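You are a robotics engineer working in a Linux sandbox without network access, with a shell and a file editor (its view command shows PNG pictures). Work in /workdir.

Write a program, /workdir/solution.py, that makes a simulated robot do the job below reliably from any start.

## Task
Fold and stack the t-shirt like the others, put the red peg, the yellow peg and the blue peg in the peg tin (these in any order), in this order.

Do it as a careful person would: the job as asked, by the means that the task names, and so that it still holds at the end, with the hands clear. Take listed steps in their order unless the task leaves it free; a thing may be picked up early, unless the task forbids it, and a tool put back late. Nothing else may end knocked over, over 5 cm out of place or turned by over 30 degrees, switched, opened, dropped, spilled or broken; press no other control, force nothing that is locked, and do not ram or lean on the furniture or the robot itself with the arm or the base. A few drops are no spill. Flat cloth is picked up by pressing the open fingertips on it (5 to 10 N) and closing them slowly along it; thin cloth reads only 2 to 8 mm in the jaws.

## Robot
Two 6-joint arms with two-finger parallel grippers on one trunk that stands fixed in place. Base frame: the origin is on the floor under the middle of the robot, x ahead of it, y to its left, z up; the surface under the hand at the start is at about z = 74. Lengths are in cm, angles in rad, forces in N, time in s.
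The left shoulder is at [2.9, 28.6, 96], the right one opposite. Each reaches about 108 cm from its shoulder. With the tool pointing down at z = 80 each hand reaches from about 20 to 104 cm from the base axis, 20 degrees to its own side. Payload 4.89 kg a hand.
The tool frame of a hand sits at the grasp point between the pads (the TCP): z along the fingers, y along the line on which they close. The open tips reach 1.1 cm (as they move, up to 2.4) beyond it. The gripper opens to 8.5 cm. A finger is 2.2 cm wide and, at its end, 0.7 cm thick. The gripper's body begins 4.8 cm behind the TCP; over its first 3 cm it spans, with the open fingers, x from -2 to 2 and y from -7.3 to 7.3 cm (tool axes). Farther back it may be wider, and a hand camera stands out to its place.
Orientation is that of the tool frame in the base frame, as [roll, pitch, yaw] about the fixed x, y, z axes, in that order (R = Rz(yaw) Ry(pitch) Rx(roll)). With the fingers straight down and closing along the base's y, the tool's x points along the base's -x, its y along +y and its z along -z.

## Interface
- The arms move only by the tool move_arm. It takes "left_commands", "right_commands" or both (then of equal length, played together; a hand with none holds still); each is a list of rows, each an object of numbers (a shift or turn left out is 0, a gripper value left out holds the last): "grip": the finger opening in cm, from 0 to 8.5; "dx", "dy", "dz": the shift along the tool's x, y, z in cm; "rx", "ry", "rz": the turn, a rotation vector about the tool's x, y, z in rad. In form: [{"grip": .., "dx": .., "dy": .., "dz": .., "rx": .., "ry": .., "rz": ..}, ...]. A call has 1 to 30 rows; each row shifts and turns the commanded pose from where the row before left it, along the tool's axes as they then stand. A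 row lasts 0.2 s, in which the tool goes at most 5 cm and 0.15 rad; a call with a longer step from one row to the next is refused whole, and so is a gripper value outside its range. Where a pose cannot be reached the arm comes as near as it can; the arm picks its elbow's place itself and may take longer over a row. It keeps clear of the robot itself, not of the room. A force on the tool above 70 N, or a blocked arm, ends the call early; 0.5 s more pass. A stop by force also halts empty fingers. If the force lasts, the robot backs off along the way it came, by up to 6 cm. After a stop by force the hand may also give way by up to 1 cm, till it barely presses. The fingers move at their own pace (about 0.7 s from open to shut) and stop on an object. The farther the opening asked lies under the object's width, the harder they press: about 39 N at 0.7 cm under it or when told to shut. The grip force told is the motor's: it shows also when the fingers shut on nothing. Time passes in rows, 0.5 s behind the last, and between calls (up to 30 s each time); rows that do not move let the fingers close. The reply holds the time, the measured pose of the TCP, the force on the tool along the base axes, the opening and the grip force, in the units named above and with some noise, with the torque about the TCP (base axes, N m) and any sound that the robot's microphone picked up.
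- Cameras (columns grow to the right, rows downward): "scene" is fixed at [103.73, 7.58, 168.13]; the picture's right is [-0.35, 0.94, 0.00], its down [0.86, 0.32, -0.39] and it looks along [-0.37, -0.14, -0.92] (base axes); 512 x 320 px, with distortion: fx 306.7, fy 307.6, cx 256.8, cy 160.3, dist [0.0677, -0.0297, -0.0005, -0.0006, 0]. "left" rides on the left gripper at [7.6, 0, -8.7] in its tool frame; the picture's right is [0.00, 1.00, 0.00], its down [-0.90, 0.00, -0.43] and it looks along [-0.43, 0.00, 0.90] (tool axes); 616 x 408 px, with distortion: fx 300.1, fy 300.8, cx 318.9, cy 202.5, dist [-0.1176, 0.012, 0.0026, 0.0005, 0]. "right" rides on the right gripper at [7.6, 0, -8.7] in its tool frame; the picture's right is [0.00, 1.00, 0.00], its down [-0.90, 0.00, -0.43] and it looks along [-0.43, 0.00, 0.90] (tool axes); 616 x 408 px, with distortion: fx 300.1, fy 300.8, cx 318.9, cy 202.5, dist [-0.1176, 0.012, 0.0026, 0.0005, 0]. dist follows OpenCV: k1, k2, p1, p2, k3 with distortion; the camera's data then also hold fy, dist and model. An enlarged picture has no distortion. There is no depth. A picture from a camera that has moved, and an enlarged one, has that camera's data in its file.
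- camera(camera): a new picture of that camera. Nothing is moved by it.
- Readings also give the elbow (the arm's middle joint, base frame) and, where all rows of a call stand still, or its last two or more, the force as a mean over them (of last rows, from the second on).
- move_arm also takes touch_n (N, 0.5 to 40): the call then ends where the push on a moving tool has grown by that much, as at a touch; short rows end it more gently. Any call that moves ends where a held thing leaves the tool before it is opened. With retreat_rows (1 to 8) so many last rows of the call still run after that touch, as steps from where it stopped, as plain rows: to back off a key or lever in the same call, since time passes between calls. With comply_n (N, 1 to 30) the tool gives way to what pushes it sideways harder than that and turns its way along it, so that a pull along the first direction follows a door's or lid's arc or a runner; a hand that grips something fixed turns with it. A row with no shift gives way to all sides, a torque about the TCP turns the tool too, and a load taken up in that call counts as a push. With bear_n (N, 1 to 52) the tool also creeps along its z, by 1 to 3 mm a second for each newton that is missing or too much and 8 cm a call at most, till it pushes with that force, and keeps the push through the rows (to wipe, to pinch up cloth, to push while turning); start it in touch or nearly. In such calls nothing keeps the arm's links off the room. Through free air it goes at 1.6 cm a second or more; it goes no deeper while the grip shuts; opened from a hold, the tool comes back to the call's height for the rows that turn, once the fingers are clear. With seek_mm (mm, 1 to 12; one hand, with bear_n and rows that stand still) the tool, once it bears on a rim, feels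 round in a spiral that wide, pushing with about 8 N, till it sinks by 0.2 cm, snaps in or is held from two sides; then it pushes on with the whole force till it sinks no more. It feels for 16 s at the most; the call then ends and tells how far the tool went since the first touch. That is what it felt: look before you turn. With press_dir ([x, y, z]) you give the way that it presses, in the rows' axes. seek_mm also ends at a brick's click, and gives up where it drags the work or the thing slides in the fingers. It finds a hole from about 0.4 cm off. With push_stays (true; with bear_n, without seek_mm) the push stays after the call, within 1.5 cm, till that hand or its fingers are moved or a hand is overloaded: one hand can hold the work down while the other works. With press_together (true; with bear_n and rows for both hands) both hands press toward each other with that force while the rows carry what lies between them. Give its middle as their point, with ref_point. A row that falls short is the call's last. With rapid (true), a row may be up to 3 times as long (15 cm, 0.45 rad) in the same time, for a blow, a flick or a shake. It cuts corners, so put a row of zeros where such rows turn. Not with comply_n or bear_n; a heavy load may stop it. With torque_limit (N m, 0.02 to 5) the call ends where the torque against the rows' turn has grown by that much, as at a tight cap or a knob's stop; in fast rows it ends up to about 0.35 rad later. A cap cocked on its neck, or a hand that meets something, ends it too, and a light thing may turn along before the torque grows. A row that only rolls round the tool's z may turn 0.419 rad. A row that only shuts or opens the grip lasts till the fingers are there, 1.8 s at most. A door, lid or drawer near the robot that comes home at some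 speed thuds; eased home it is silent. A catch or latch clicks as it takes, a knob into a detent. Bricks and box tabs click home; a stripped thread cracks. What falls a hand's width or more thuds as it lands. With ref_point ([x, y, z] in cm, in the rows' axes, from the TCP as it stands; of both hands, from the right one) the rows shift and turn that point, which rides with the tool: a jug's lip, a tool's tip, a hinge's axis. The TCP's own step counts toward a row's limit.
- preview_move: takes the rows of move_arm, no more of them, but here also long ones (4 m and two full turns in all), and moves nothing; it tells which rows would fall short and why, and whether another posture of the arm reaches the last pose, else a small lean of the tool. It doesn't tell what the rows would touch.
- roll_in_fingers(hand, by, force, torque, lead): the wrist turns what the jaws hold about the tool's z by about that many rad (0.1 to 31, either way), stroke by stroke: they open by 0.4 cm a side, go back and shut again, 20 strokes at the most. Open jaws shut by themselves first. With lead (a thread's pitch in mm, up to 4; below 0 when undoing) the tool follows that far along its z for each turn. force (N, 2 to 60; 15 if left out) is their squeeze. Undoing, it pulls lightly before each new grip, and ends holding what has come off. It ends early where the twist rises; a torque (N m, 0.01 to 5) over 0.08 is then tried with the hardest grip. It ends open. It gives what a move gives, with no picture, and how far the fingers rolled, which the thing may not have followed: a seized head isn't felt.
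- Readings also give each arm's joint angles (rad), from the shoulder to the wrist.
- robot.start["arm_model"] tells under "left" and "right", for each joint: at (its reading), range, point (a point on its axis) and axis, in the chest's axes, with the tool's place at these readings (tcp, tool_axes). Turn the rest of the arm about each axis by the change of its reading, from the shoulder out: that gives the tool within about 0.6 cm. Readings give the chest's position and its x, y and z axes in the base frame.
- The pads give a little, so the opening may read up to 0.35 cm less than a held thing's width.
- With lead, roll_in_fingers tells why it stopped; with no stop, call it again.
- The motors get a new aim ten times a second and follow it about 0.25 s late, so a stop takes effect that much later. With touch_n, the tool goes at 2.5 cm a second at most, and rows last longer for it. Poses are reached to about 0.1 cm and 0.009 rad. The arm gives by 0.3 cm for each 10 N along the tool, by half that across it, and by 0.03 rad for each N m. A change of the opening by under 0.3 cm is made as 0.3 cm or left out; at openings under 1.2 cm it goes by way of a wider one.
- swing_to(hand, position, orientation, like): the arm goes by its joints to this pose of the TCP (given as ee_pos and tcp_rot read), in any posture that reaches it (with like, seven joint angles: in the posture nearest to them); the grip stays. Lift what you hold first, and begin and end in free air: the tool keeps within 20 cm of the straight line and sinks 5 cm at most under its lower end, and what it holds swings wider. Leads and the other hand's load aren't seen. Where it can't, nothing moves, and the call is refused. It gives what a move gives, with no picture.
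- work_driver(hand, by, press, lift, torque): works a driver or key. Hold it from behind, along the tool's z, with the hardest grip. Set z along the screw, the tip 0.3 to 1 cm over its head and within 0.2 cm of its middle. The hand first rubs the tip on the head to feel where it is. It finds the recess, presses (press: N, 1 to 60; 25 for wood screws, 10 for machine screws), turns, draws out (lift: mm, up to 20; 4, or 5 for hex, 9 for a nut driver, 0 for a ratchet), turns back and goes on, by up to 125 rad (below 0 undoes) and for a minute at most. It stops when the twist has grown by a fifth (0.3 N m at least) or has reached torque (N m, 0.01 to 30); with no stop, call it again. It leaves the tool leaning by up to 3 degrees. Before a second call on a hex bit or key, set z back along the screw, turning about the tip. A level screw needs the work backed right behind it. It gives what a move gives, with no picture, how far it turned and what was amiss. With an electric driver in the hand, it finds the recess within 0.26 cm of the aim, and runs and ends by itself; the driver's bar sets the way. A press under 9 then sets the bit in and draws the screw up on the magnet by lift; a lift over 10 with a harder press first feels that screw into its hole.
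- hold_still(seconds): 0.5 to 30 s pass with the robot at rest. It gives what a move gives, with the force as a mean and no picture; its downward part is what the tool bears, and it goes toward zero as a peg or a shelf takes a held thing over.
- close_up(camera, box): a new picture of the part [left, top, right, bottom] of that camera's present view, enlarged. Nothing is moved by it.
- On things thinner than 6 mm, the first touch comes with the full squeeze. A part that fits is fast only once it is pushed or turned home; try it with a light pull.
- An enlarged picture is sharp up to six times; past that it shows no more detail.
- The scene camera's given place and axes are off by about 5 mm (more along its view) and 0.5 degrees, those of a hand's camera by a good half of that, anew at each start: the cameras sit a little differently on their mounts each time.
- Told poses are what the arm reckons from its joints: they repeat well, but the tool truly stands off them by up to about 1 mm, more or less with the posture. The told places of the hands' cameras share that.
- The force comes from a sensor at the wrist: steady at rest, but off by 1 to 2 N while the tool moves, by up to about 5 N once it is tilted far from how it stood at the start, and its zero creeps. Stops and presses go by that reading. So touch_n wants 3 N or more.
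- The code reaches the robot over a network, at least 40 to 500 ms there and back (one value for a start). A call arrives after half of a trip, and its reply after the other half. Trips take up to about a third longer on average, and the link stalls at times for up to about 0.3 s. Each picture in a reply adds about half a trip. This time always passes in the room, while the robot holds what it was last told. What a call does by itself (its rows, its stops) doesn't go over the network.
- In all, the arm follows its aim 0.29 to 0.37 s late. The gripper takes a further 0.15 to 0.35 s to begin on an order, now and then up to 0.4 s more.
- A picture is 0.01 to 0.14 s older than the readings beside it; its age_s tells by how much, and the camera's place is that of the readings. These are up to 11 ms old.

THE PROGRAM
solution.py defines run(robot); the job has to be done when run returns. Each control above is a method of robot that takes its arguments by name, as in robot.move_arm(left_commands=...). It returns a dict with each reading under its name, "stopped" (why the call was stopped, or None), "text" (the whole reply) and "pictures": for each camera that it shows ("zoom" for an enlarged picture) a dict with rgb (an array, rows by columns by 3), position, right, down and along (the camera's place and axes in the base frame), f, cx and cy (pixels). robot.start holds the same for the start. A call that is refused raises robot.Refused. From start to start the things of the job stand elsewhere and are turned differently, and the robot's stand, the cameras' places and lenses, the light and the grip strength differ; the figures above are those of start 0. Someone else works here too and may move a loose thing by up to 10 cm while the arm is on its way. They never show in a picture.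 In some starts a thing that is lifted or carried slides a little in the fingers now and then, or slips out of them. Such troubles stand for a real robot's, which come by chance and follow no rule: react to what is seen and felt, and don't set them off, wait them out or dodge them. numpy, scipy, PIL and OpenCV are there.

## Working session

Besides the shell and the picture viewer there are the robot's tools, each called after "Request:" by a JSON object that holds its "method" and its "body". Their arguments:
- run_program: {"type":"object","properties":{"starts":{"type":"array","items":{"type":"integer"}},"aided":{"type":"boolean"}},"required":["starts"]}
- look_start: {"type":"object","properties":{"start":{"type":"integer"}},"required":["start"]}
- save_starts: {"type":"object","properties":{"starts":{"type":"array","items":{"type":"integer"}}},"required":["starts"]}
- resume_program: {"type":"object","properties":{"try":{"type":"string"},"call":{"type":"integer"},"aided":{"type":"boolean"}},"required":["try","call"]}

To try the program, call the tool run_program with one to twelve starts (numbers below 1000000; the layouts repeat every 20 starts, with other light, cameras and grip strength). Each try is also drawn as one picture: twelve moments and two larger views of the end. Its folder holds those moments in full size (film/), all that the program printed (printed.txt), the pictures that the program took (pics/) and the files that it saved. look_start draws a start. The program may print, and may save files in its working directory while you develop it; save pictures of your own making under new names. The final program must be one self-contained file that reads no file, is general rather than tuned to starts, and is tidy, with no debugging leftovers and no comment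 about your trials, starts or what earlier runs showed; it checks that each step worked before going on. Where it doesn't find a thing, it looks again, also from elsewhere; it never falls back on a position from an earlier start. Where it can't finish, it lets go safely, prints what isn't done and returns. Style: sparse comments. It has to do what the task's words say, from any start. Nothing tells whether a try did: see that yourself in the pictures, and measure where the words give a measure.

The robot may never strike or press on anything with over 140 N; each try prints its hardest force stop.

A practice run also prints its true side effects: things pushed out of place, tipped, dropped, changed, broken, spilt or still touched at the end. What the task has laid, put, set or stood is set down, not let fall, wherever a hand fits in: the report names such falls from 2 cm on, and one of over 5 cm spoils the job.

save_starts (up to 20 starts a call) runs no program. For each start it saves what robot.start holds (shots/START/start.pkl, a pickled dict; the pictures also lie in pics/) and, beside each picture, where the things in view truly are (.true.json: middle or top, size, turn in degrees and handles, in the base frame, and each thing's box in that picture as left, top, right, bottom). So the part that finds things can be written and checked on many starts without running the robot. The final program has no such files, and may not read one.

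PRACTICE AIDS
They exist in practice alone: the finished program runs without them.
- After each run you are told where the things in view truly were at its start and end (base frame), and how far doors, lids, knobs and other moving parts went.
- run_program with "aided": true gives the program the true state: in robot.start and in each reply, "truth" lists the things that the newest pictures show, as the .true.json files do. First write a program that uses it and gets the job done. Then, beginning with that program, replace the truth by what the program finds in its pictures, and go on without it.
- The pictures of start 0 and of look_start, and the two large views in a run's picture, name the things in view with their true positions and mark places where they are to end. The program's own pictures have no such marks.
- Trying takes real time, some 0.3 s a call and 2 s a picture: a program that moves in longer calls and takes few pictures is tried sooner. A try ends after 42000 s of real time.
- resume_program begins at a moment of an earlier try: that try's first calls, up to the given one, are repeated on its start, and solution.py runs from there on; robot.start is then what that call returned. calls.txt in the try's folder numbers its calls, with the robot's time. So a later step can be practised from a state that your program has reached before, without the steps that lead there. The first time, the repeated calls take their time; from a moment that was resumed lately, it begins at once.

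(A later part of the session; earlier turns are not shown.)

```bash
cd /workdir; cat src/b_vision.py
```

```text
# Seeing

SHIRT_OUTLINE = np.array([(0, 0), (0, 15), (22.8, 15), (21.2, 18), (29.2, 24.1), (36.7, 13.9), (40, 6), (41, 5.2),
                          (39.3, 2.5), (39, 0)])   # half of it: up from the hem, out from the middle
TIN = np.array([13.0, 11.0, 4.5])
PEGS = ("red", "yellow", "blue")


class View:
    """A hand camera's picture, scaled so that the table top is white."""

    def __init__(self, picture, tool, gap):
        self.tool, self.gap = tool, gap
        self.at = np.array(picture["position"], float)
        self.axes = camera_axes(picture)
        self.focal = np.array([picture["f"], picture.get("fy", picture["f"])])
        self.centre = np.array([picture["cx"], picture["cy"]])
        self.lens = np.array(picture.get("dist", np.zeros(5)), float)
        rgb = picture["rgb"].astype(np.float32)
        px = rgb[::4, ::4].reshape(-1, 3)
        pale = px.min(1)
        lo, hi = np.percentile(pale, [80, 95])
        self.rgb = rgb / np.median(px[(pale >= lo) & (pale <= hi)], axis=0)

    def sample(self, points):
        """Colours at an array of places, and where the picture shows them clear of the fingers."""
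        ray = (points - self.at).astype(np.float32)
        q = ray @ self.axes.T.astype(np.float32)
        depth = np.maximum(q[..., 2], 1e-2)
        x, y = q[..., 0] / depth, q[..., 1] / depth
        r2 = np.minimum(x * x + y * y, 3.0)
        k1, k2, p1, p2, k3 = self.lens
        g = 1 + r2 * (k1 + r2 * (k2 + r2 * k3))
        u = (x * g + 2 * p1 * x * y + p2 * (r2 + 2 * x * x)) * self.focal[0] + self.centre[0]
        v = (y * g + p1 * (r2 + 2 * y * y) + 2 * p2 * x * y) * self.focal[1] + self.centre[1]
        rows, cols = self.rgb.shape[:2]
        seen = (r2 < 2.4) & (u > 1) & (u < cols - 2) & (v > 1) & (v < rows - 2)
        tcp, R = self.tool
        eye, d = R.T @ (self.at - tcp), ray @ R.astype(np.float32)
        tips = TIP - shortfall(self.gap) + 0.7
        for plane, end, free in ((1.3, tips, 0.5), (-1.3, tips, 0.5), (2.2, -1.5, 1.3), (2.2, -4.0, 9.0)):
            t = (plane - eye[0]) / np.minimum(d[..., 0], -1e-3)
            seen &= (eye[2] + t * d[..., 2] > end) | (np.abs(eye[1] + t * d[..., 1]) < self.gap / 2 - free)
        return cv2.remap(self.rgb, u.astype(np.float32), v.astype(np.float32), cv2.INTER_LINEAR), seen


class Grid:
    """A raster on the table: rows run along x, columns along y."""

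    def __init__(self, centre, half, cell):
        self.cell = cell
        self.origin = np.asarray(centre[:2], float) - half
        shape = np.round(2 * np.broadcast_to(half, 2) / cell).astype(int) + 1
        self.xy = self.origin + cell * np.indices(shape).transpose(1, 2, 0)
        self.samples = {}

    def sample(self, view, z):
        if (view, z) not in self.samples:
            self.samples[view, z] = view.sample(np.dstack([self.xy, np.full(self.xy.shape[:2], z)]))
        return self.samples[view, z]

    def index(self, xy):
        return (np.asarray(xy) - self.origin) / self.cell

    def read(self, field, xy):
        return ndimage.map_coordinates(field, self.index(xy).reshape(-1, 2).T, order=1, mode="nearest")

    def agreed(self, views, z, test):
        """Cells that pass the test in every view that shows them, and cells that some view shows."""
        shown = np.zeros(self.xy.shape[:2], bool)
        passed = ~shown
        for view in views:
            rgb, seen = self.sample(view, z)
            passed &= test(*rgb.transpose(2, 0, 1)) | ~seen
            shown |= seen
        return passed & shown, shown

    def disc(self, radius):
        n = 2 * max(round(radius / self.cell), 1) + 1
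        return cv2.getStructuringElement(cv2.MORPH_ELLIPSE, (n, n))

    def morph(self, mask, how, radius):
        return cv2.morphologyEx(mask.astype(np.uint8), how, self.disc(radius)) > 0

    def blobs(self, mask, least_area):
        count, labels, stats, _ = cv2.connectedComponentsWithStats(mask.astype(np.uint8))
        order = sorted(range(1, count), key=lambda i: -stats[i, 4])
        return [labels == i for i in order if stats[i, 4] * self.cell ** 2 >= least_area]


COLOURS = {
    "green": lambda r, g, b: (g > 1.3 * r + 0.01) & (g > 1.2 * b + 0.01),
    "blue": lambda r, g, b: (b > 1.6 * r + 0.02) & (b > 1.25 * g + 0.02),
    "red": lambda r, g, b: (r > 2.6 * g + 0.03) & (r > 2.4 * b + 0.03),
    "yellow": lambda r, g, b: (g > 1.9 * b + 0.06) & (r > 0.95 * g) & (r < 1.6 * g),
    "pale": lambda r, g, b: (np.minimum(np.minimum(r, g), b) > 0.45) & (np.abs(r - b) < 0.2 * g),
}


def is_shirt(r, g, b):
    return COLOURS["green"](r, g, b) | ((g > 1.6 * b + 0.04) & (r < 1.3 * g))


class Box:
    """A rectangle on the table with its length along axis."""

    def __init__(self, centre, axis, length, width, top=TABLE):
        self.centre, self.axis = np.array(centre, float), unit(axis)
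        self.length, self.width, self.top = length, width, top

    @classmethod
    def around(cls, points):
        centre, size, turn = cv2.minAreaRect(points.astype(np.float32))
        axis = heading(math.radians(turn))
        return cls(centre, axis if size[0] > size[1] else perp(axis), max(size), min(size))

    def local(self, xy):
        return (np.asarray(xy) - self.centre) @ np.array([self.axis, perp(self.axis)]).T

    def at(self, along, across=0.0):
        return self.centre + np.multiply.outer(along, self.axis) + np.multiply.outer(across, perp(self.axis))

    def corners(self):
        return self.at(np.array([1, 1, -1, -1]) * self.length / 2, np.array([1, -1, -1, 1]) * self.width / 2)

    def distance(self, xy):
        return np.linalg.norm(np.maximum(np.abs(self.local(xy)) - [self.length / 2, self.width / 2], 0), axis=-1)

    def moved(self, centre, axis=None):
        return Box(centre, self.axis if axis is None else axis, self.length, self.width, self.top)


def find_table(grid, views):
    """The x of the near edge and the y of the left one."""
    pale = np.zeros(grid.xy.shape[:2], bool)
    for view in views:
        pale |= grid.agreed([view], TABLE, COLOURS["pale"])[0]
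    found = grid.blobs(grid.morph(pale, cv2.MORPH_OPEN, 1.5), 2000)
    if not found:
        return None
    top = found[0]
    near = np.median(np.where(top, grid.xy[..., 0], np.inf).min(0)[top.any(0)])
    rows = top.any(1) & (grid.xy[:, 0, 0] < near + 50)
    return float(near), float(np.percentile(np.where(top, grid.xy[..., 1], -np.inf).max(1)[rows], 75))


def find_peg(grid, views, colour, allowed):
    mask = grid.agreed(views, TABLE + 1.0, COLOURS[colour])[0]
    best = None
    for blob in grid.blobs(grid.morph(mask, cv2.MORPH_CLOSE, 0.4), 3.0):
        points = grid.xy[blob]
        middle = points.mean(0)
        axis = np.linalg.eigh(np.cov(points.T))[1][:, 1]
        local = (points - middle) @ np.array([axis, perp(axis)]).T
        length, width = np.ptp(local, axis=0)
        if 4.5 < length < 10 and 0.7 < width < 3.8 and allowed(middle):
            peg = Box(middle + axis * (local[:, 0].max() + local[:, 0].min()) / 2, axis, length, 2.1)
            if best is None or abs(length - 8) < abs(best.length - 8):
                best = peg
    return best


def find_tin(grid, views, table):
    """Matches the tin's light rim, with the darker and yellower inside that it bounds."""
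    layers = []
    for view in views:
        rgb, seen = grid.sample(view, TABLE + TIN[2])
        r, g, b = np.log(rgb + 0.05).transpose(2, 0, 1)
        behind = grid.xy + (grid.xy - view.at[:2]) * TIN[2] / (view.at[2] - TABLE - TIN[2])
        seen = seen & (table.distance(behind) == 0)
        usable = (seen & (g > -1.6) & (np.abs(r - g) < 0.35) & (np.abs(g - b) < 0.8)).astype(np.float32)
        layers.append((g * usable, np.clip(g - b, 0, 0.25) * usable, usable))
    n = round(10 / grid.cell)
    offsets = (np.indices((2 * n + 1, 2 * n + 1)).transpose(1, 2, 0) - n) * grid.cell
    best = (0.0, None)
    for turn in np.arange(0, math.pi, math.pi / 36):
        local = Box((0, 0), heading(turn), 0, 0).local(offsets)
        q = np.abs(local) - TIN[:2] / 2 + 1.2
        depth = np.linalg.norm(np.maximum(q, 0), axis=2) + np.minimum(q.max(2), 0) - 1.2
        bands = [np.exp(-((depth + 0.15) / 0.25) ** 2), np.exp(-((depth + 0.9) / 0.35) ** 2),
                 depth < -1, (depth > 1) & (depth < 3)]
        bands = [(band / band.sum()).astype(np.float32) for band in bands]
        total = count = 0
        for light, yellow, usable in layers:
            cover = [cv2.filter2D(usable, -1, band) for band in bands]
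            rim, wall, inside, around = (cv2.filter2D(image, -1, band) / np.maximum(c, 0.05)
                                         for image, band, c in zip((light, light, yellow, yellow), bands, cover))
            whole = (cover[0] > 0.8) & (cover[1] > 0.55) & (cover[2] > 0.15) & (cover[3] > 0.3)
            total = total + whole * (rim - wall + inside - around)
            count = count + whole
        score = total / np.maximum(count, 1)
        cell = np.unravel_index(np.argmax(score), score.shape)
        if score[cell] > best[0]:
            best = (score[cell], Box(grid.xy[cell], heading(turn), TIN[0], TIN[1], TABLE + TIN[2]))
    note("tin score", best[0])
    return best[1] if best[0] > 0.12 else None


def find_pile(grid, views, top):
    """The top shirt of the pile, with the axis toward its collar."""
    mask, shown = grid.agreed(views, top, COLOURS["blue"])
    found = grid.blobs(grid.morph(mask, cv2.MORPH_OPEN, 0.4), 150)
    if not found:
        return None
    points = grid.xy[ndimage.binary_fill_holes(found[0])]
    pile = Box.around(points)
    along = pile.local(points)[:, 0]
    # The shoulders slope, so the collar's end is the emptier one.
    if np.sum(along > pile.length / 2 - 1.5) > np.sum(along < 1.5 - pile.length / 2):
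        pile.axis = -pile.axis
    pile.top = top
    return pile


class Cloth:
    """The shirt's outline as it lies."""

    def __init__(self, grid, mask, sun):
        self.grid, self.mask = grid, mask
        self.points = grid.xy[mask]
        self.area = len(self.points) * grid.cell ** 2
        self.centre = self.points.mean(0)
        self.print_area = np.sum(sun & mask) * grid.cell ** 2
        self.depth = (ndimage.distance_transform_edt(mask) - ndimage.distance_transform_edt(~mask)
                      - (mask - 0.5)) * grid.cell
        line = max(cv2.findContours(mask.astype(np.uint8), cv2.RETR_EXTERNAL, cv2.CHAIN_APPROX_NONE)[0], key=len)
        line = ndimage.gaussian_filter1d(grid.origin + line[:, 0, ::-1] * grid.cell, 1.0, axis=0, mode="wrap")
        run = np.r_[0, np.cumsum(np.linalg.norm(np.diff(line, axis=0), axis=1))]
        self.edge = np.stack([np.interp(np.arange(0, run[-1], 0.25), run, c) for c in line.T], 1)

    @classmethod
    def find(cls, grid, views, z=TABLE + 0.4):
        green, shown = grid.agreed(views, z, COLOURS["green"])
        found = grid.blobs(grid.morph(green, cv2.MORPH_CLOSE, 0.5), 80)
        if not found:
            return None
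        hull = np.zeros(green.shape, np.uint8)
        cv2.fillConvexPoly(hull, cv2.convexHull(np.argwhere(found[0])[:, ::-1].astype(np.int32)), 1)
        mask = found[0] | (grid.agreed(views, z, is_shirt)[0] & (hull > 0))
        mask = ndimage.binary_fill_holes(grid.morph(mask, cv2.MORPH_CLOSE, 0.4))
        cloth = cls(grid, grid.blobs(grid.morph(mask, cv2.MORPH_OPEN, 0.25), 1)[0],
                    grid.agreed(views, z, COLOURS["yellow"])[0])
        cloth.unseen = grid.xy[grid.morph(cloth.mask, cv2.MORPH_DILATE, 0.75) & ~shown]
        return cloth

    def inside(self, xy):
        """How deep places lie inside the outline; below 0 outside it."""
        return self.grid.read(self.depth, xy)

    def tip(self, score):
        """The place on the outline that scores best, and the way it points."""
        end = self.edge[score > score.max() - 0.25]
        end = end[np.linalg.norm(end - self.edge[np.argmax(score)], axis=1) < 3].mean(0)
        near = self.points[np.linalg.norm(self.points - end, axis=1) < 4]
        return end, unit(end - near.mean(0))

    def farthest(self, xy):
        return self.tip(np.linalg.norm(self.edge - xy, axis=1))

    def extreme(self, way, near=None, within=5.0):
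        score = self.edge @ unit(way)
        if near is not None:
            score = score - 5 * np.maximum(np.linalg.norm(self.edge - near, axis=1) - within, 0)
        return self.tip(score)

    def corners(self, span=3.5, widest=2.3):
        """Indices and angles of the outline's convex corners."""
        k = round(span / 0.25)
        a, b = np.roll(self.edge, k, 0) - self.edge, np.roll(self.edge, -k, 0) - self.edge
        opening = np.arccos(np.clip((a * b).sum(1) / np.linalg.norm(a, axis=1) / np.linalg.norm(b, axis=1), -1, 1))
        opening[self.inside(self.edge + (a + b) / 3) < 0] = math.pi
        sharpest = opening <= ndimage.minimum_filter1d(opening, 2 * k + 1, mode="wrap")
        return [(i, opening[i]) for i in np.flatnonzero(sharpest & (opening < widest))]

    def hem(self):
        """The hem's corners and the way up the body: a straight edge of its length between two square corners."""
        best, n = (1.8, None), len(self.edge)
        for (i, _), (j, _) in itertools.permutations(self.corners(), 2):
            a, b = self.edge[i], self.edge[j]
            width = dist(a, b)
            if not 24.5 < width < 32.5 or (j - i) % n * 0.25 > width + 6:
                continue
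            along = unit(b - a)
            up = perp(along) * np.sign(perp(along) @ (self.centre - a))
            bow = np.abs((self.edge[np.arange(i, i + (j - i) % n) % n] - a) @ up).max()
            sides = [self.edge[(i - np.arange(12, 52, 4)) % n] - a, self.edge[(j + np.arange(12, 52, 4)) % n] - b]
            skew = max(np.abs(np.arctan2(s @ along, s @ up)).mean() for s in sides)
            cost = bow / 2.5 + skew / 0.4 + abs(width - 29.3) / 5
            if cost < 3: note("hem candidate", a, b, round(width, 1), round(bow, 1), round(skew, 2), round(cost, 2))
            if cost < best[0]:
                best = (cost, (a, b, up))
        return best[1]

    def fit_shirt(self, hem):
        """The frame of the spread shirt (origin in the hem's middle, axis up the body) and what is amiss."""
        a, b, up = hem
        half = np.concatenate([np.linspace(p, q, max(round(dist(p, q)), 1), endpoint=False)
                               for p, q in zip(SHIRT_OUTLINE, SHIRT_OUTLINE[1:])])
        body = half[(half[:, 0] < 18) | (half[:, 1] < 12)]
        body = np.vstack([body, body * [1, -1]])

        def frame(v):
            return Box(v[:2], heading(v[2] / 20), 0, 0)

        def misfit(v):
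            return self.inside(frame(v).at(*body.T))

        start = np.r_[(a + b) / 2, 20 * angle(up)]
        v = optimize.least_squares(misfit, start, loss="soft_l1", f_scale=0.5, diff_step=None, x_scale=1.0).x
        shirt = frame(v)
        local = shirt.local(self.points)
        sleeves = [np.sum((local[:, 0] > 15) & (s * local[:, 1] > 15.5)) * self.grid.cell ** 2 for s in (1, -1)]
        return shirt, float(np.percentile(np.abs(misfit(v)), 92)), min(sleeves)
```

```bash
cd /workdir; cat src/c_job.py; ls runs; ls runs/* | head -40
```

```text
# The job

STATIONS = ((46, -10), (68, -10), (57, 6), (57, -26), (78, -2), (38, -18))
PEG_OPENING = 3.8
PRESS = 7.0


class Workplace:
    """The table and the rigid things on it."""

    def __init__(self, robot):
        self.arms = Arms(robot)
        self.views = []
        self.table = self.site = self.pile = self.heap = self.tin = self.tin_home = None
        self.pegs = {}

    def rest(self, hand):
        return pose((48, 45 if hand == "left" else -56), 112, 0.0)

    def travel(self, poses, grip=OPEN, then=()):
        """Takes hands to their poses by way of free air, and any other hand aside."""
        aim = self.arms.aim
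        to = {h: poses[h] if h in poses else self.rest(h) for h in HANDS}
        legs = [{**to, "grip": grip, "step": 11}]
        low = [h for h in HANDS if aim[h][2] < TABLE + 10 and dist(aim[h][:2], to[h][:2]) > 4]
        if low:
            legs.insert(0, {**{h: raised(aim[h], TABLE + 12 - aim[h][2]) for h in low}, "step": 8})
        return self.arms.move(*legs, *then)

    def search(self, what, finder, fresh=True):
        """Runs finder on views of the whole table, from more and more places."""
        found = None if fresh or not self.views else finder(self.views)
        views = []
        for x, y in STATIONS:
            if found is not None:
                break
            self.travel({h: leaning(h, (x, y + 32 * SIDE[h]), 130, 0.0) for h in HANDS})
            views += [self.arms.look(h) for h in HANDS]
            if len(views) >= 4:
                self.views = views[-4:]
                found = finder(self.views)
        if found is None:
            raise GiveUp(f"{what} cannot be found")
        return found

    def peer(self, hand, xy, distance):
        yaw = angle(outward(hand, xy))
        for lean in np.arange(0, 1.0, 0.05):
            p = backed(pose(xy, TABLE, yaw, lean * outward(hand, xy)), distance)
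            if reaches(hand, p):
                break
        self.travel({hand: p}, then=[{hand: p}])
        return self.arms.look(hand)

    def whole(self, cell=0.25):
        return Grid(self.table.centre, np.array([self.table.length, self.table.width]) / 2, cell)

    def on_table(self, xy):
        return self.table.distance(xy) == 0

    def peg_in(self, grid, views, colour):
        def allowed(xy):
            return self.on_table(xy) and self.pile.distance(xy) > 2.5

        for some in [views] + [[v] for v in views if len(views) > 1]:
            peg = find_peg(grid, some, colour, allowed)
            if peg:
                return peg
        return None

    def tin_in(self, grid, views):
        return find_tin(grid, views, Box(self.table.centre, self.table.axis, 77, 117))

    def survey(self):
        near, left = self.search("the table", lambda v: find_table(Grid((65, -10), np.array([45, 85]), 0.5), v))
        self.near = near
        self.table = Box((near + 40, left - 60), (1, 0), 80, 120)
        self.pile = self.search("the pile", lambda v: find_pile(self.whole(), v, TABLE + 4), False)
        shirt = self.search("the t-shirt", lambda v: Cloth.find(self.whole(), v, TABLE + 1.5), False)
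        self.heap = Box.around(shirt.points)
        self.heap.top = TABLE + 9
        self.tin = self.search("the tin", lambda v: self.tin_in(self.whole(), v), False)
        for colour in PEGS:
            self.pegs[colour] = self.search(f"the {colour} peg", lambda v: self.peg_in(self.whole(), v, colour), False)
        self.feel_pile()
        corners = self.pile.corners()
        self.middle = max(0.0, corners[:, 1].max() + 27)
        self.far = min(near + 43, 90.0)
        self.site = [Box((self.far - 28, self.middle), (1, 0), 50, 54), Box((self.far - 21, self.middle), (1, 0), 50, 38)]
        note("survey", near, left, self.middle, self.pile, self.tin, self.heap.centre, self.pegs)

    def see_pile(self):
        def finder(grid, views):
            return find_pile(grid, views, self.pile.top - 0.8)

        top = self.pile.top
        self.pile = self.pinpoint("the pile", "right", self.pile, finder, 32)
        self.pile.top = top

    def feel_pile(self):
        """Takes the pile's height from a light touch."""
        for _ in range(3):
            self.see_pile()
            p = leaning("right", self.pile.at(-4.0), TABLE + 1, 0.0)
            self.travel({"right": raised(p, 14)}, 0.0, [{"right": raised(p, 8)}])
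            touched = not self.arms.move({"right": p, "step": 0.3}, touch_n=4)
            top = self.arms.measured("right")[2]
            self.arms.move({"right": raised(p, 14)})
            note("pile top", top, touched)
            if touched and top < TABLE + 8:
                self.pile.top = top
                return
        raise GiveUp("the pile's top cannot be felt")

    def pinpoint(self, what, hand, thing, finder, distance=24):
        """Looks at a thing from close by, following it if it has been moved."""
        for _ in range(4):
            view = self.peer(hand, thing.centre, distance)
            found = finder(Grid(thing.centre, 0.8 * distance, 0.2), [view])
            if found and dist(found.centre, thing.centre) < 3:
                note("pinpoint", what, found)
                return found
            thing = found or self.search(what, lambda v: finder(self.whole(), v))
        raise GiveUp(f"{what} cannot be made out")

    def pinpoint_tin(self, hand):
        self.tin = self.pinpoint("the tin", hand, self.tin, self.tin_in)

    def pinpoint_peg(self, hand, colour):
        self.pegs[colour] = self.pinpoint(f"the {colour} peg", hand, self.pegs[colour],
                                          lambda grid, views: self.peg_in(grid, views, colour))

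    def handiest(self, *places):
        return min(HANDS, key=lambda h: max(dist(xy, shoulder(h)[:2]) for xy in places))

    def lower(self, hand, p, height=3.0):
        """Feels its way down to a pose and tells by how much it fell short."""
        self.arms.move({hand: raised(p, height)})
        self.arms.move({hand: p, "step": 0.5}, touch_n=8)
        return self.arms.measured(hand)[2] - p[2]

    def take(self, hand, p, opening, height):
        self.travel({hand: raised(p, 13)}, opening)
        if self.lower(hand, p, height) > 0.7:
            self.arms.move({hand: raised(p, 13)})
            return False
        self.arms.move({hand: self.arms.aim[hand], "grip": 0.0})
        return True

    def let_go(self, hand, opening):
        p = self.arms.aim[hand]
        self.arms.move({hand: p, "grip": opening}, {hand: backed(p, 5), "step": 2.5}, {hand: raised(backed(p, 5), 8)})

    def obstacles(self):
        return [self.pile] + [self.heap] * bool(self.heap)

    def room(self, thing, others, margin):
        """Places on the table for a thing, and how much room it has at each."""
        places = Grid(self.table.centre, np.array([self.table.length, self.table.width]) / 2, 1.0).xy.reshape(-1, 2)
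        rim = np.vstack([thing.corners(), (thing.corners() + np.roll(thing.corners(), 1, 0)) / 2]) - thing.centre
        points = places[:, None] + rim
        room = (np.array([self.table.length, self.table.width]) / 2 - np.abs(self.table.local(points))).min((1, 2)) - 1
        for box in self.site:
            room = np.minimum(room, box.distance(points).min(1))
        for box in others + self.obstacles():
            room = np.minimum(room, box.distance(points).min(1) - margin)
        return places, room

    def in_site(self, thing):
        return min(box.distance(np.vstack([thing.corners(), thing.centre])).min() for box in self.site) < 0.01

    def tin_grip(self, hand, goal):
        """The poses that hold the tin by a wall where it stands and at goal."""
        tin, best = self.tin, (np.inf, None)
        turn = wrap(2 * (angle(goal.axis) - angle(tin.axis))) / 2
        goal = goal.moved(goal.centre, heading(angle(tin.axis) + turn))
        for side in ((1, 0), (-1, 0), (0, 1), (0, -1)):
            spot = np.array(side) * (TIN[:2] / 2 - 0.2)
            yaw = closing(hand, tin.at(*spot) - tin.centre, turn)
            for lean in sorted(np.arange(-0.7, 0.71, 0.1), key=abs):
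                poses = [pose(box.at(*spot), TABLE + 2.2, y, lean * heading(y)) for box, y in ((tin, yaw), (goal, yaw + turn))]
                if abs(lean) < best[0] and all(reaches(hand, raised(p, dz)) for p in poses for dz in (0, 13)):
                    best = (abs(lean), poses)
        return best[1]

    def move_tin(self, goal):
        hand = self.handiest(self.tin.centre, goal.centre)
        for _ in range(4):
            self.pinpoint_tin(hand)
            if dist(self.tin.centre, goal.centre) < 1.5 and abs(self.tin.axis @ goal.axis) > 0.97:
                return
            poses = self.tin_grip(hand, goal)
            if poses is None:
                break
            if self.take(hand, poses[0], 3.2, 4.0):
                self.arms.move(*({hand: raised(p, 4), "step": 3} for p in poses))
                self.lower(hand, poses[1], 1.5)
                self.let_go(hand, 3.2)
                self.tin = goal
        raise GiveUp("the tin cannot be moved")

    def park_tin(self):
        hand = self.handiest(self.tin.centre)
        self.tin_home = self.tin_home or self.tin
        places, room = self.room(self.tin, [p for p in self.pegs.values()], 2.0)
        strain = np.maximum(np.linalg.norm(places - shoulder(hand)[:2], axis=1) - 96, 0)
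        cost = np.linalg.norm(places - self.tin.centre, axis=1) + 2 * strain - 6 * np.minimum(room, 2)
        for i in np.argsort(np.where(room > 0.5, cost, np.inf))[:min(np.sum(room > 0.5), 60)]:
            if self.tin_grip(hand, self.tin.moved(places[i])):
                note("park tin", places[i], room[i])
                return self.move_tin(self.tin.moved(places[i]))
        raise GiveUp("there is no room for the tin")

    def carry_peg(self, hand, colour, goal, opening):
        """Sets a peg down at goal and tells whether it arrived in the fingers."""
        self.pinpoint_peg(hand, colour)
        peg = self.pegs[colour]
        start = level(hand, peg.centre, TABLE + 0.3, closing(hand, perp(peg.axis)), 0.2)
        end = level(hand, goal.centre, goal.top + 0.3, closing(hand, perp(goal.axis)), 0.3)
        if start is None or end is None:
            raise GiveUp(f"the {colour} peg is out of reach")
        if not self.take(hand, start, PEG_OPENING, 3.0):
            return False
        way = np.linspace(start, end, max(math.ceil(dist(start[:2], end[:2]) / 4), 2))
        below = [np.where(box.distance(way[:, :2]) < 9, box.top, TABLE + 1.6) for box in self.obstacles() + [self.tin]]
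        way[:, 2] += np.max(below, axis=0) + 1.0 - TABLE
        held = 0.9 < self.arms.gap(hand) < 3.0 and self.arms.move(*({hand: p} for p in way))
        if held:
            self.lower(hand, end, way[-1, 2] - end[2])
            self.pegs[colour] = goal
        self.let_go(hand, opening if held else PEG_OPENING)
        return held

    def park_peg(self, colour):
        for _ in range(4):
            peg = self.pegs[colour]
            others = [p for c, p in self.pegs.items() if c != colour] + [self.tin] + [self.tin_home] * bool(self.tin_home)
            places, room = self.room(peg.moved(peg.centre, (1, 0)), others, 2.5)
            costs = {}
            for h in HANDS:
                far = np.maximum(np.linalg.norm(places - shoulder(h)[:2], axis=1), dist(peg.centre, shoulder(h)[:2]))
                strain = np.maximum(far - 90, 0) + 8 * (h != self.handiest(self.tin.centre))
                costs[h] = 0.05 * np.linalg.norm(places - peg.centre, axis=1) + 0.5 * strain - np.minimum(room, 4)
                costs[h][room < 0.5] = np.inf
            hand = min(HANDS, key=lambda h: costs[h].min())
            i = np.argmin(costs[hand])
            note("park peg", colour, hand, places[i], room[i])
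            if np.isinf(costs[hand][i]):
                break
            if self.carry_peg(hand, colour, peg.moved(places[i], (1, 0)), PEG_OPENING):
                return
        raise GiveUp(f"the {colour} peg cannot be put aside")

    def clear_site(self):
        for _ in range(3):
            if self.in_site(self.tin):
                self.park_tin()
            strays = [colour for colour in PEGS if self.in_site(self.pegs[colour])]
            for colour in strays:
                self.park_peg(colour)
            if not strays:
                return
            for i, colour in enumerate(PEGS):
                self.pegs[colour] = self.search(f"the {colour} peg", lambda v: self.peg_in(self.whole(), v, colour), i == 0)

    def pegs_inside(self, hand):
        """Looks into the tin; gives the places of the pegs that lie in it."""
        self.pinpoint_tin(hand)
        view, grid = self.arms.look(hand), Grid(self.tin.centre, 9, 0.15)
        inner = Box(self.tin.centre, self.tin.axis, TIN[0] - 0.5, TIN[1] - 0.5).distance(grid.xy) == 0
        masks = {colour: grid.agreed([view], TABLE + 1.6, COLOURS[colour])[0] & inner for colour in PEGS}
        return {colour: grid.xy[m] for colour, m in masks.items() if m.sum() * grid.cell ** 2 > 3}

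    def fill_tin(self):
        if self.tin_home:
            self.move_tin(self.tin_home)
        for _ in range(9):
            inside = self.pegs_inside(self.handiest(self.tin.centre))
            note("inside", {c: p.mean(0) for c, p in inside.items()})
            todo = [colour for colour in PEGS if colour not in inside]
            if not todo:
                return
            colour = todo[0]
            hand = self.handiest(self.tin.centre, self.pegs[colour].centre)
            if max(dist(thing.centre, shoulder(hand)[:2]) for thing in (self.tin, self.pegs[colour])) > 101:
                halfway = self.pegs[colour].moved((self.near + 12, self.middle), (1, 0))
                self.carry_peg(self.handiest(self.pegs[colour].centre), colour, halfway, PEG_OPENING)
                continue
            taken = np.concatenate([self.tin.local(p)[:, 0] for p in inside.values()] + [[99.0]])
            slot = max((-3.1, 3.1, 0.0), key=lambda s: min(np.abs(taken - s).min(), 3.0))
            self.carry_peg(hand, colour, Box(self.tin.at(slot), perp(self.tin.axis), 8, 2.1, TABLE + 0.4), 2.8)
        raise GiveUp("not all pegs are in the tin")
002_start1
003_start0
004_start0
004_start1
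004_start10
004_start11
004_start2
004_start3
004_start4
004_start5
004_start6
004_start7
004_start8
004_start9
005_start0
005_start12
005_start2
005_start3
005_start5
005_start8
006_start10
006_start12
006_start16
006_start3
006_start5
006_start6
007_start10
007_start12
007_start16
007_start3
007_start5
007_start6
008_start0
008_start1
008_start18
008_start2
008_start8
008_start9
runs/002_start1:
pics

runs/003_start0:
calls.txt
film
film.png
pics
printed.txt
solution.py

runs/004_start0:
calls.txt
film
film.png
pics
printed.txt
solution.py

runs/004_start1:
calls.txt
film
film.png
pics
printed.txt
solution.py

runs/004_start10:
calls.txt
film
film.png
pics
printed.txt
solution.py

runs/004_start11:
calls.txt
film
film.png
pics
```

```bash
cd /workdir; ls runs/008_start8 runs/008_start8/pics | head -120; cat dev/maps.py dev/mont.py dev/lay.py; grep -v "^  #" runs/008_start8/log.txt | cut -c1-220
```

```text
runs/008_start8:
calls.txt
film
film.png
log.txt
map01.png
map02.png
map03.png
map04.png
map05.png
map06.png
map07.png
map08.png
map09.png
map10.png
pics
printed.txt
solution.py

runs/008_start8/pics:
000_left.json
000_left.png
000_right.json
000_right.png
000_scene.json
000_scene.png
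002_left.json
002_left.png
003_right.json
003_right.png
005_left.json
005_left.png
006_right.json
006_right.png
009_right.json
009_right.png
015_left.json
015_left.png
028_left.json
028_left.png
041_left.json
041_left.png
054_left.json
054_left.png
055_right.json
055_right.png
057_left.json
057_left.png
058_right.json
058_right.png
061_left.json
061_left.png
062_right.json
062_right.png
066_scene.json
066_scene.png
068_scene.json
068_scene.png
073_left.json
073_left.png
074_right.json
074_right.png
079_scene.json
079_scene.png
081_scene.json
081_scene.png
086_left.json
086_left.png
087_right.json
087_right.png
091_scene.json
091_scene.png
093_scene.json
093_scene.png
098_left.json
098_left.png
099_right.json
099_right.png
103_scene.json
103_scene.png
106_scene.json
106_scene.png
110_left.json
110_left.png
111_right.json
111_right.png
115_scene.json
115_scene.png
117_scene.json
117_scene.png
121_left.json
121_left.png
122_right.json
122_right.png
126_scene.json
126_scene.png
128_scene.json
128_scene.png
131_left.json
131_left.png
132_right.json
132_right.png
135_scene.json
135_scene.png
137_scene.json
137_scene.png
140_left.json
140_left.png
141_right.json
141_right.png
144_scene.json
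144_scene.png
146_scene.json
146_scene.png
149_left.json
149_left.png
150_right.json
150_right.png
152_right.json
152_right.png
import sys,glob,cv2,numpy as np
out,cols=sys.argv[1],int(sys.argv[2]); rows=[]; ims=[]
for a in sys.argv[3:]:
    d,_,sel=a.partition(':'); fs=sorted(glob.glob(f'/workdir/runs/{d}/map*.png'))
    if sel: lo,hi=sel.split('-'); fs=fs[int(lo)-1:int(hi)]
    for f in fs:
        im=cv2.imread(f); 
        if im.shape[0]>300: im=im[:,im.shape[1]//2:][50:290,80:320]
        else: im=cv2.resize(im[30:-30,30:-30],(240,240))
        im=np.ascontiguousarray(im); cv2.putText(im,d.split('start')[1]+':'+f[-6:-4],(2,12),0,.45,(0,0,255),1); ims.append(im)
while len(ims)%cols: ims.append(np.zeros_like(ims[0]))
cv2.imwrite(out,np.vstack([np.hstack(ims[i:i+cols]) for i in range(0,len(ims),cols)]))
import sys,cv2,numpy as np,os
def mont(files,out,cols=3,w=512):
    ims=[]
    for f in files:
        im=cv2.imread(f); h=int(w*408/616)
        s=min(w/im.shape[1],h/im.shape[0]); im=cv2.resize(im,None,fx=s,fy=s,interpolation=cv2.INTER_AREA if s<1 else cv2.INTER_CUBIC)
        c=np.zeros((h,w,3),np.uint8); c[:im.shape[0],:im.shape[1]]=im[:h,:w]
        p=f.split('/'); t=(p[-3].split('_')[-1] if len(p)>2 and p[-2] in('pics','film') else p[-2].split('_')[-1])+' '+p[-1][:-4]
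        cv2.putText(c,t,(4,16),0,0.5,(0,0,0),3); cv2.putText(c,t,(4,16),0,0.5,(0,255,255),1)
        ims.append(c)
    while len(ims)%cols: ims.append(np.zeros_like(ims[0]))
    cv2.imwrite(out,np.vstack([np.hstack(ims[i:i+cols]) for i in range(0,len(ims),cols)]))
if __name__=='__main__':
    mont(sys.argv[4:],sys.argv[1],int(sys.argv[2]),int(sys.argv[3]))
import json,pickle,numpy as np
L={}
for n in range(20):
    T=json.load(open(f'/workdir/shots/{n}/pics/000_scene.true.json'))['things']
    L[n]={t['name']:t for t in T}
if __name__=='__main__':
    print(L[0])
    for n in range(20):
        s=pickle.load(open(f'/workdir/shots/{n}/start.pkl','rb'))
        print(n,' '.join('%s(%.0f,%.0f,%s)'%(k.split()[0][:4],*(t.get('centre') or t.get('top'))[:2],t.get('turn',t.get('yaw',''))) for k,t in L[n].items()), np.round(s['left_ee_pos']),np.round(s['right_ee_pos']))
layout 8 {hem_path:1 fold_lean:0.00 pick_gap:6 pick_bite:4}
tin score 0.45
pinpoint the pile Box(77.4,-38.2 35deg 21.5x17.8 top 77.2)
pile top 78.11 True
survey 40.00 54.00 2.24 Box(77.4,-38.2 35deg 21.5x17.8 top 78.1) Box(92.8,31.2 110deg 13.0x11.0 top 78.5) [81.7 -9.3] {red:Box(69.3,29.4 -178deg 6.0x2.1 top 74.0) yellow:Box(63.0,17.1 105deg 7.3x2.1 top 74.0) blue:Box(75
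park peg red left [69. 35.] 4.71
pinpoint the red peg Box(69.8,29.5 180deg 7.8x2.1 top 74.0)
park peg yellow left [55. 35.] 4.71
pinpoint the yellow peg Box(62.9,17.2 104deg 7.9x2.1 top 74.0)
park peg blue left [79. 43.] 4.36
pinpoint the blue peg Box(75.6,19.8 162deg 7.8x2.1 top 74.0)
cloth 292 0.00 [82.6 -9.5] map01
pinch {right:[83.7 0.1 74.5|1.47|0.00 0.00]}
cloth 500 0.00 [62.8  5.9] map02
hem candidate [72.9  4.1] [56.  25.9] 27.60 2.40 0.65 2.90
pinch {right:[70.0 -11.7 74.5|-0.95|0.00 -0.00]}
cloth 519 0.00 [65.  -1.5] map03
pinch {left:[55.1 22.0 74.5|-1.15|0.00 -0.00] right:[73.5 -19.5 74.5|1.99|-0.00 0.00]}
cloth 844 0.00 [59.1  1.8] map04
pinch {left:[72.6 11.2 74.5|-2.20|-0.00 -0.00] right:[49.4 -20.6 74.5|0.94|0.00 0.00]}
span 42.26 False
cloth 1089 0.00 [61.2  3.9] map05
hem candidate [ 77.1 -12.6] [78.8 17.9] 30.50 0.50 0.06 0.61
fit Box(79.1,2.4 176deg 0.0x0.0 top 74.0) 6.40 32.38
pinch {left:[76.8 16.5 74.5|-1.63|-0.00 -0.00] right:[75.3 -11.0 74.5|1.51|0.00 0.00]}
cloth 1368 0.00 [60.8  2. ] map06
hem candidate [ 82.3 -12.9] [81.4 16.9] 29.80 0.90 0.08 0.67
fit Box(81.3,1.9 -180deg 0.0x0.0 top 74.0) 0.72 70.44
pinch {left:[50.2 -19.4 74.7|0.00|0.15 0.00] right:[79.5 -11.6 74.6|0.00|0.00 0.00]}
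cloth 1064 0.00 [61.3  6.1] map07
folded side [ -2.  -24.6] [41.   9.4]
pinch {right:[51.3 23.9 74.7|0.00|0.15 0.00] left:[79.4 15.7 74.6|0.00|0.00 0.00]}
cloth 730 0.00 [62.1  1.5] map08
folded side [-2.  -9.3] [41.   9.9]
strip Box(61.7,1.4 -179deg 43.0x19.2 top 74.0)
pinch {left:[80.4 9.4 74.6|-1.56|0.00 -0.10] right:[81.1 -6.2 74.6|1.59|-0.00 0.10]}
cloth 371 0.00 [50.5  1. ] map09
bundle Box(50.2,0.9 178deg 21.1x19.3 top 74.0)
pinpoint the pile Box(77.5,-38.3 36deg 21.7x17.7 top 77.3)
pinch {right:[59.7 0.7 74.1|1.54|0.00 0.00]}
stacked [-12.2  -9.2] [9.4 9.5] Box(76.3,-39.0 36deg 21.7x18.7 top 74.0) map10
```

View /workdir/runs/008_start8/film.png

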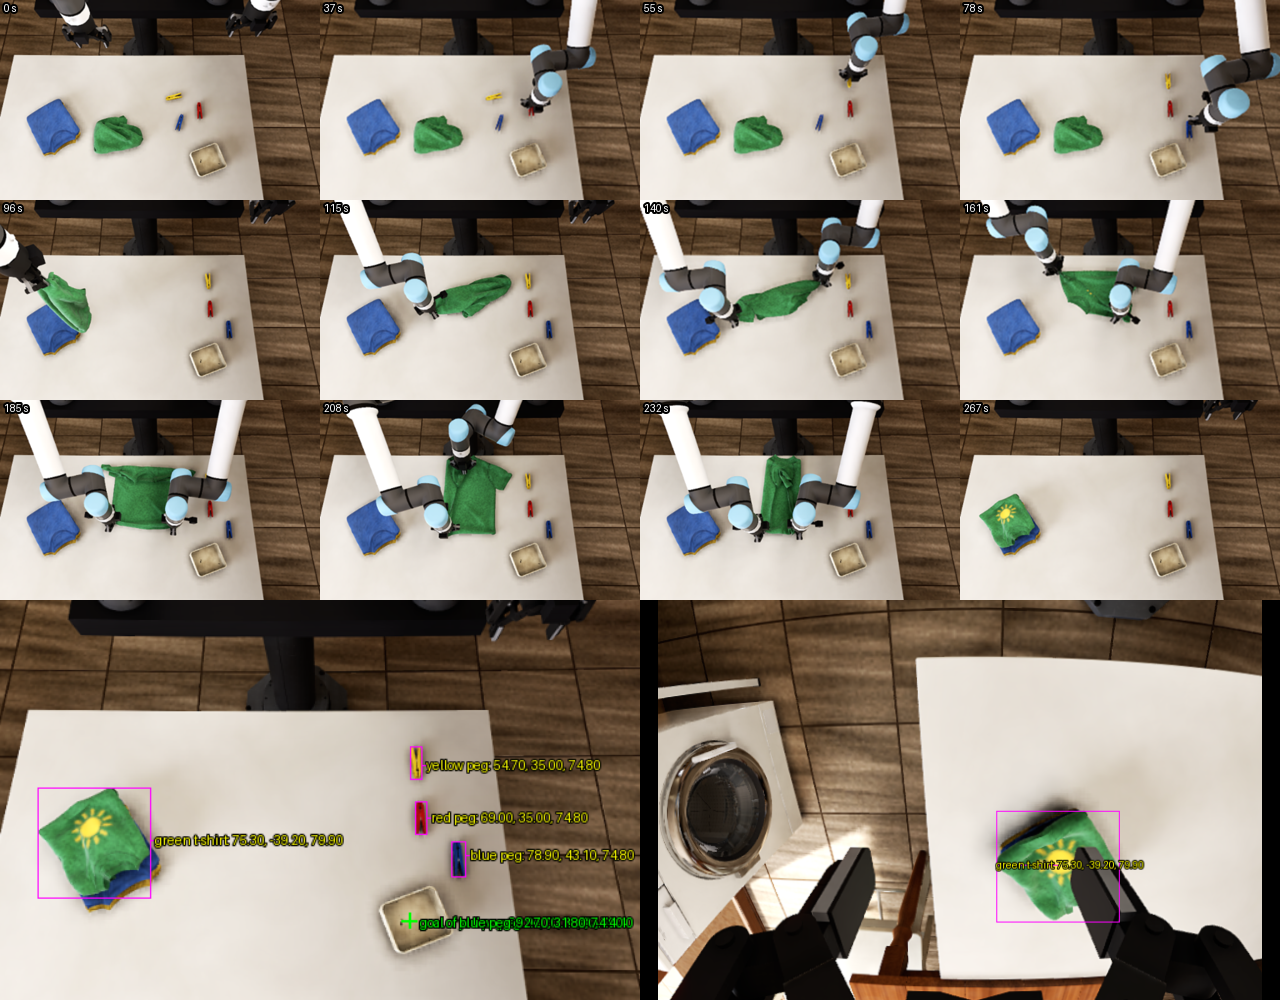

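```bash
cd /workdir; python3 dev/maps.py v/a.png 6 008_start8:5-10 008_start2:5-10 008_start9:5-10; python3 -c "
import cv2
im=cv2.imread('v/a.png'); print(im.shape)
"; grep "^  #" runs/008_start8/log.txt | sed -n '100,160p' | cut -c1-260
```

```text
(720, 1440, 3)
  #100 t=198.3 r=2 look left truth [[80.8, 18.0, 74.2], [82.6, -13.2, 74.2], [49.0, -21.4, 75.1], [50.1, 26.3, 75.1]] neck [41.4, 2.5, 74.2] open 0.93 top 76.2
  #101 t=198.3 r=2 look right truth [[80.8, 18.0, 74.2], [82.6, -13.2, 74.2], [49.0, -21.4, 75.1], [50.1, 26.3, 75.1]] neck [41.4, 2.5, 74.2] open 0.93 top 76.2
  #102 t=201.2 r=13 move 8 {left:[50.2 -19.4 74.7|0.00|0.15 0.00] right:[79.5 -11.6 74.6|0.00|0.00 0.00]} l(e=0.4 g=2.65 F=[0 0 1]) r(e=0.3 g=2.65 F=[0 0 0])
  #103 t=204.0 r=64 move 7 {left:[50.2 -18.1 74.7|0.00|0.15 0.00] right:[79.5 -10.3 74.6|0.00|0.00 0.00]} l(e=0.5 g=0.19 F=[0 0 8]) r(e=0.5 g=0.49 F=[0 0 9])
  #104 t=204.0 r=7 peek truth [[80.8, 18.0, 74.2], [82.9, -11.6, 74.6], [49.0, -18.9, 74.1], [50.1, 26.3, 75.1]] neck [41.4, 2.5, 74.2] open 0.91 top 76.2
  #105 t=207.5 r=83 move 12 {left:[50.2 2.9 75.2|0.00|0.15 0.00] right:[79.5 -4.1 75.0|0.00|0.00 0.00]} l(e=0.1 g=0.19 F=[0 0 1]) r(e=0.2 g=0.49 F=[ 0 -1  3])
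  #106 t=207.5 r=6 peek truth [[80.8, 18.0, 74.2], [82.9, -4.8, 75.4], [48.8, 1.7, 74.9], [50.1, 26.3, 75.1]] neck [41.4, 2.6, 74.2] open 0.72 top 77.1
  #107 t=209.7 r=43 move 4 {left:[49.6 2.9 88.1|0.00|0.15 0.00] right:[79.5 -4.1 88.0|0.00|0.00 0.00]} l(e=0.1 g=2.40 F=[ 0  0 -1]) r(e=0.3 g=2.35 F=[0 0 0])
  #108 t=211.5 r=7 move 5 {left:[56.0 18.2 125.0|0.00|0.00 0.00] right:[56.0 -13.8 125.0|0.00|0.00 0.00]} l(e=0.2 g=8.53 F=[1 0 0]) r(e=0.4 g=8.53 F=[0 0 0])
  #109 t=211.5 r=2 look left truth [[80.8, 18.0, 74.2], [82.9, -2.7, 75.9], [48.6, 0.9, 75.8], [50.1, 26.3, 75.1]] neck [41.4, 2.5, 74.2] open 0.72 top 77.0
  #110 t=211.5 r=2 look right truth [[80.8, 18.0, 74.2], [82.9, -2.7, 75.9], [48.6, 0.9, 75.8], [50.1, 26.3, 75.1]] neck [41.4, 2.5, 74.2] open 0.72 top 77.0
  #111 t=214.4 r=14 move 8 {left:[79.4 15.7 74.6|0.00|0.00 0.00] right:[51.3 23.9 74.7|0.00|0.15 0.00]} l(e=0.4 g=2.57 F=[1 0 2]) r(e=0.4 g=2.57 F=[ 0 -1  0])
  #112 t=217.2 r=67 move 7 {left:[79.4 14.4 74.6|0.00|0.00 0.00] right:[51.3 22.6 74.7|0.00|0.15 0.00]} l(e=0.4 g=0.24 F=[1 1 6]) r(e=0.4 g=0.19 F=[0 0 7])
  #113 t=217.2 r=6 peek truth [[81.1, 15.2, 74.0], [83.0, -2.7, 75.9], [48.6, 0.9, 75.8], [50.2, 24.3, 74.1]] neck [41.4, 2.5, 74.2] open 0.71 top 76.9
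  #114 t=221.2 r=93 move 14 {left:[79.5 7.6 75.0|0.00|0.00 0.00] right:[51.4 -0.0 75.2|0.00|0.15 0.00]} l(e=0.1 g=0.24 F=[0 1 2]) r(e=0.2 g=0.19 F=[0 1 2])
  #115 t=221.2 r=6 peek truth [[82.3, 9.9, 74.3], [82.9, -3.1, 75.9], [48.5, 0.3, 75.1], [51.1, 1.2, 75.0]] neck [41.5, 2.3, 74.2] open 0.5 top 77.9
  #116 t=223.4 r=52 move 4 {left:[79.5 7.6 88.0|0.00|0.00 0.00] right:[50.8 -0.0 88.1|0.00|0.15 0.00]} l(e=0.3 g=2.43 F=[1 0 0]) r(e=0.1 g=2.40 F=[ 1  0 -1])
  #117 t=226.1 r=10 move 5 {left:[56.0 18.2 125.0|0.00|0.00 0.00] right:[56.0 -13.8 125.0|0.00|0.00 -0.00]} l(e=0.5 g=8.53 F=[1 0 0]) r(e=0.2 g=8.53 F=[0 0 0])
  #118 t=226.1 r=2 look left truth [[82.6, 10.2, 74.2], [82.8, -3.6, 75.8], [48.3, 1.0, 75.6], [51.2, 1.9, 76.2]] neck [41.5, 2.8, 74.2] open 0.52 top 77.9
  #119 t=226.1 r=2 look right truth [[82.6, 10.2, 74.2], [82.8, -3.6, 75.8], [48.3, 1.0, 75.6], [51.2, 1.9, 76.2]] neck [41.5, 2.8, 74.2] open 0.52 top 77.9
  #120 t=229.1 r=17 move 7 {left:[80.4 9.4 74.6|-1.56|0.00 -0.10] right:[81.1 -6.2 74.6|1.59|-0.00 0.10]} l(e=0.4 g=3.05 F=[0 0 0]) r(e=0.4 g=3.00 F=[0 0 0])
  #121 t=232.0 r=81 move 7 {left:[78.9 9.4 74.6|-1.56|0.00 -0.10] right:[79.6 -6.2 74.6|1.59|-0.00 0.10]} l(e=0.4 g=0.35 F=[-1  1  8]) r(e=0.3 g=0.41 F=[0 0 8])
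  #122 t=232.0 r=6 peek truth [[79.5, 10.3, 74.1], [79.9, -5.2, 76.5], [48.3, 1.0, 75.6], [51.2, 1.9, 76.3]] neck [41.5, 2.8, 74.2] open 0.5 top 78.0
  #123 t=237.9 r=165 move 20 {left:[44.8 9.2 76.3|-1.56|0.00 -0.10] right:[44.4 -6.9 76.3|1.59|-0.00 0.10]} l(e=0.1 g=0.35 F=[1 0 0]) r(e=0.3 g=0.41 F=[0 0 0])
  #124 t=237.9 r=7 peek truth [[45.2, 9.9, 75.9], [44.5, -5.7, 78.1], [47.4, 0.8, 75.3], [50.1, 1.9, 76.4]] neck [40.8, 2.7, 74.2] open 0.26 top 79.6
  #125 t=240.3 r=62 move 4 {left:[44.8 9.6 89.3|-1.56|0.00 -0.10] right:[44.4 -7.3 89.3|1.59|-0.00 0.10]} l(e=0.1 g=2.35 F=[0 1 0]) r(e=0.2 g=2.40 F=[ 0  0 -1])
  #126 t=242.1 r=19 move 5 {left:[56.0 18.2 125.0|0.00|0.00 0.00] right:[56.0 -13.8 125.0|0.00|0.00 0.00]} l(e=0.3 g=8.53 F=[0 1 0]) r(e=0.4 g=8.53 F=[0 1 0])
  #127 t=242.1 r=2 look left truth [[43.1, 9.4, 77.9], [39.5, -4.7, 76.3], [47.5, 0.8, 75.3], [50.2, 1.9, 76.4]] neck [40.9, 2.7, 74.2] open 0.27 top 78.9
  #128 t=242.1 r=2 look right truth [[43.1, 9.4, 77.9], [39.5, -4.7, 76.3], [47.5, 0.8, 75.3], [50.2, 1.9, 76.4]] neck [40.9, 2.7, 74.2] open 0.27 top 78.9
  #129 t=244.7 r=6 move 5 {left:[48.0 45.0 112.0|0.00|0.00 0.00] right:[77.4 -38.2 106.0|0.05|0.00 0.00]} l(e=0.3 g=8.53 F=[ 0  0 -1]) r(e=0.1 g=8.53 F=[ 0  0 -1])
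  #130 t=244.7 r=2 look right truth [[43.1, 9.4, 77.9], [39.5, -4.7, 76.3], [47.5, 0.8, 75.3], [50.2, 1.9, 76.4]] neck [40.9, 2.7, 74.2] open 0.27 top 78.9
  #131 t=247.2 r=17 move 7 {left:[48.0 45.0 112.0|0.00|0.00 0.00] right:[59.7 0.7 74.1|1.54|0.00 0.00]} l(e=0.3 g=5.99 F=[1 0 0]) r(e=0.1 g=6.05 F=[0 0 5])
  #132 t=250.4 r=98 move 7 {right:[56.7 0.7 74.1|1.54|0.00 0.00]} r(e=0.4 g=0.57 F=[ 3  1 14])
  #133 t=250.4 r=7 peek truth [[42.2, 9.3, 77.7], [39.6, -4.6, 76.3], [47.3, 0.7, 75.3], [50.2, 1.9, 76.1]] neck [40.7, 2.7, 74.2] open 0.25 top 78.7
  #134 t=256.2 r=156 move 24 {right:[89.3 -29.7 100.7|2.20|0.00 0.00]} r(e=0.5 g=0.49 F=[ 0  0 -1])
  #135 t=256.2 r=7 peek truth [[81.0, -27.2, 81.2], [88.7, -34.0, 81.7], [89.8, -29.8, 89.3], [88.3, -29.3, 92.4]] neck [92.6, -26.0, 83.9] open 0.11 top 102.6
  #136 t=259.8 r=106 move 12 {right:[70.1 -43.6 80.5|2.20|0.40 0.29]} r(e=0.3 g=0.49 F=[1 0 0])
  #137 t=261.9 r=66 move 4 {right:[68.6 -44.7 93.0|2.20|0.40 0.29]} r(e=0.3 g=4.08 F=[ 0 -1 -1])
  #138 t=264.5 r=10 move 9 {left:[48.0 45.0 112.0|0.00|0.00 0.00] right:[77.5 -38.3 106.0|0.05|0.00 0.00]} l(e=0.3 g=8.53 F=[0 0 0]) r(e=0.4 g=8.48 F=[0 0 0])
  #139 t=264.5 r=2 look right truth [[77.8, -29.3, 78.3], [85.5, -36.4, 78.9], [79.3, -37.3, 80.6], [75.8, -38.2, 79.8]] neck [83.4, -33.8, 80.7] open 0.24 top 82.6
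  #140 t=267.3 r=7 move 4 {left:[48.0 45.0 112.0|0.00|0.00 0.00] right:[48.0 -56.0 112.0|0.00|0.00 0.00]} l(e=0.3 g=8.53 F=[0 0 0]) r(e=0.2 g=8.48 F=[0 0 0])
```

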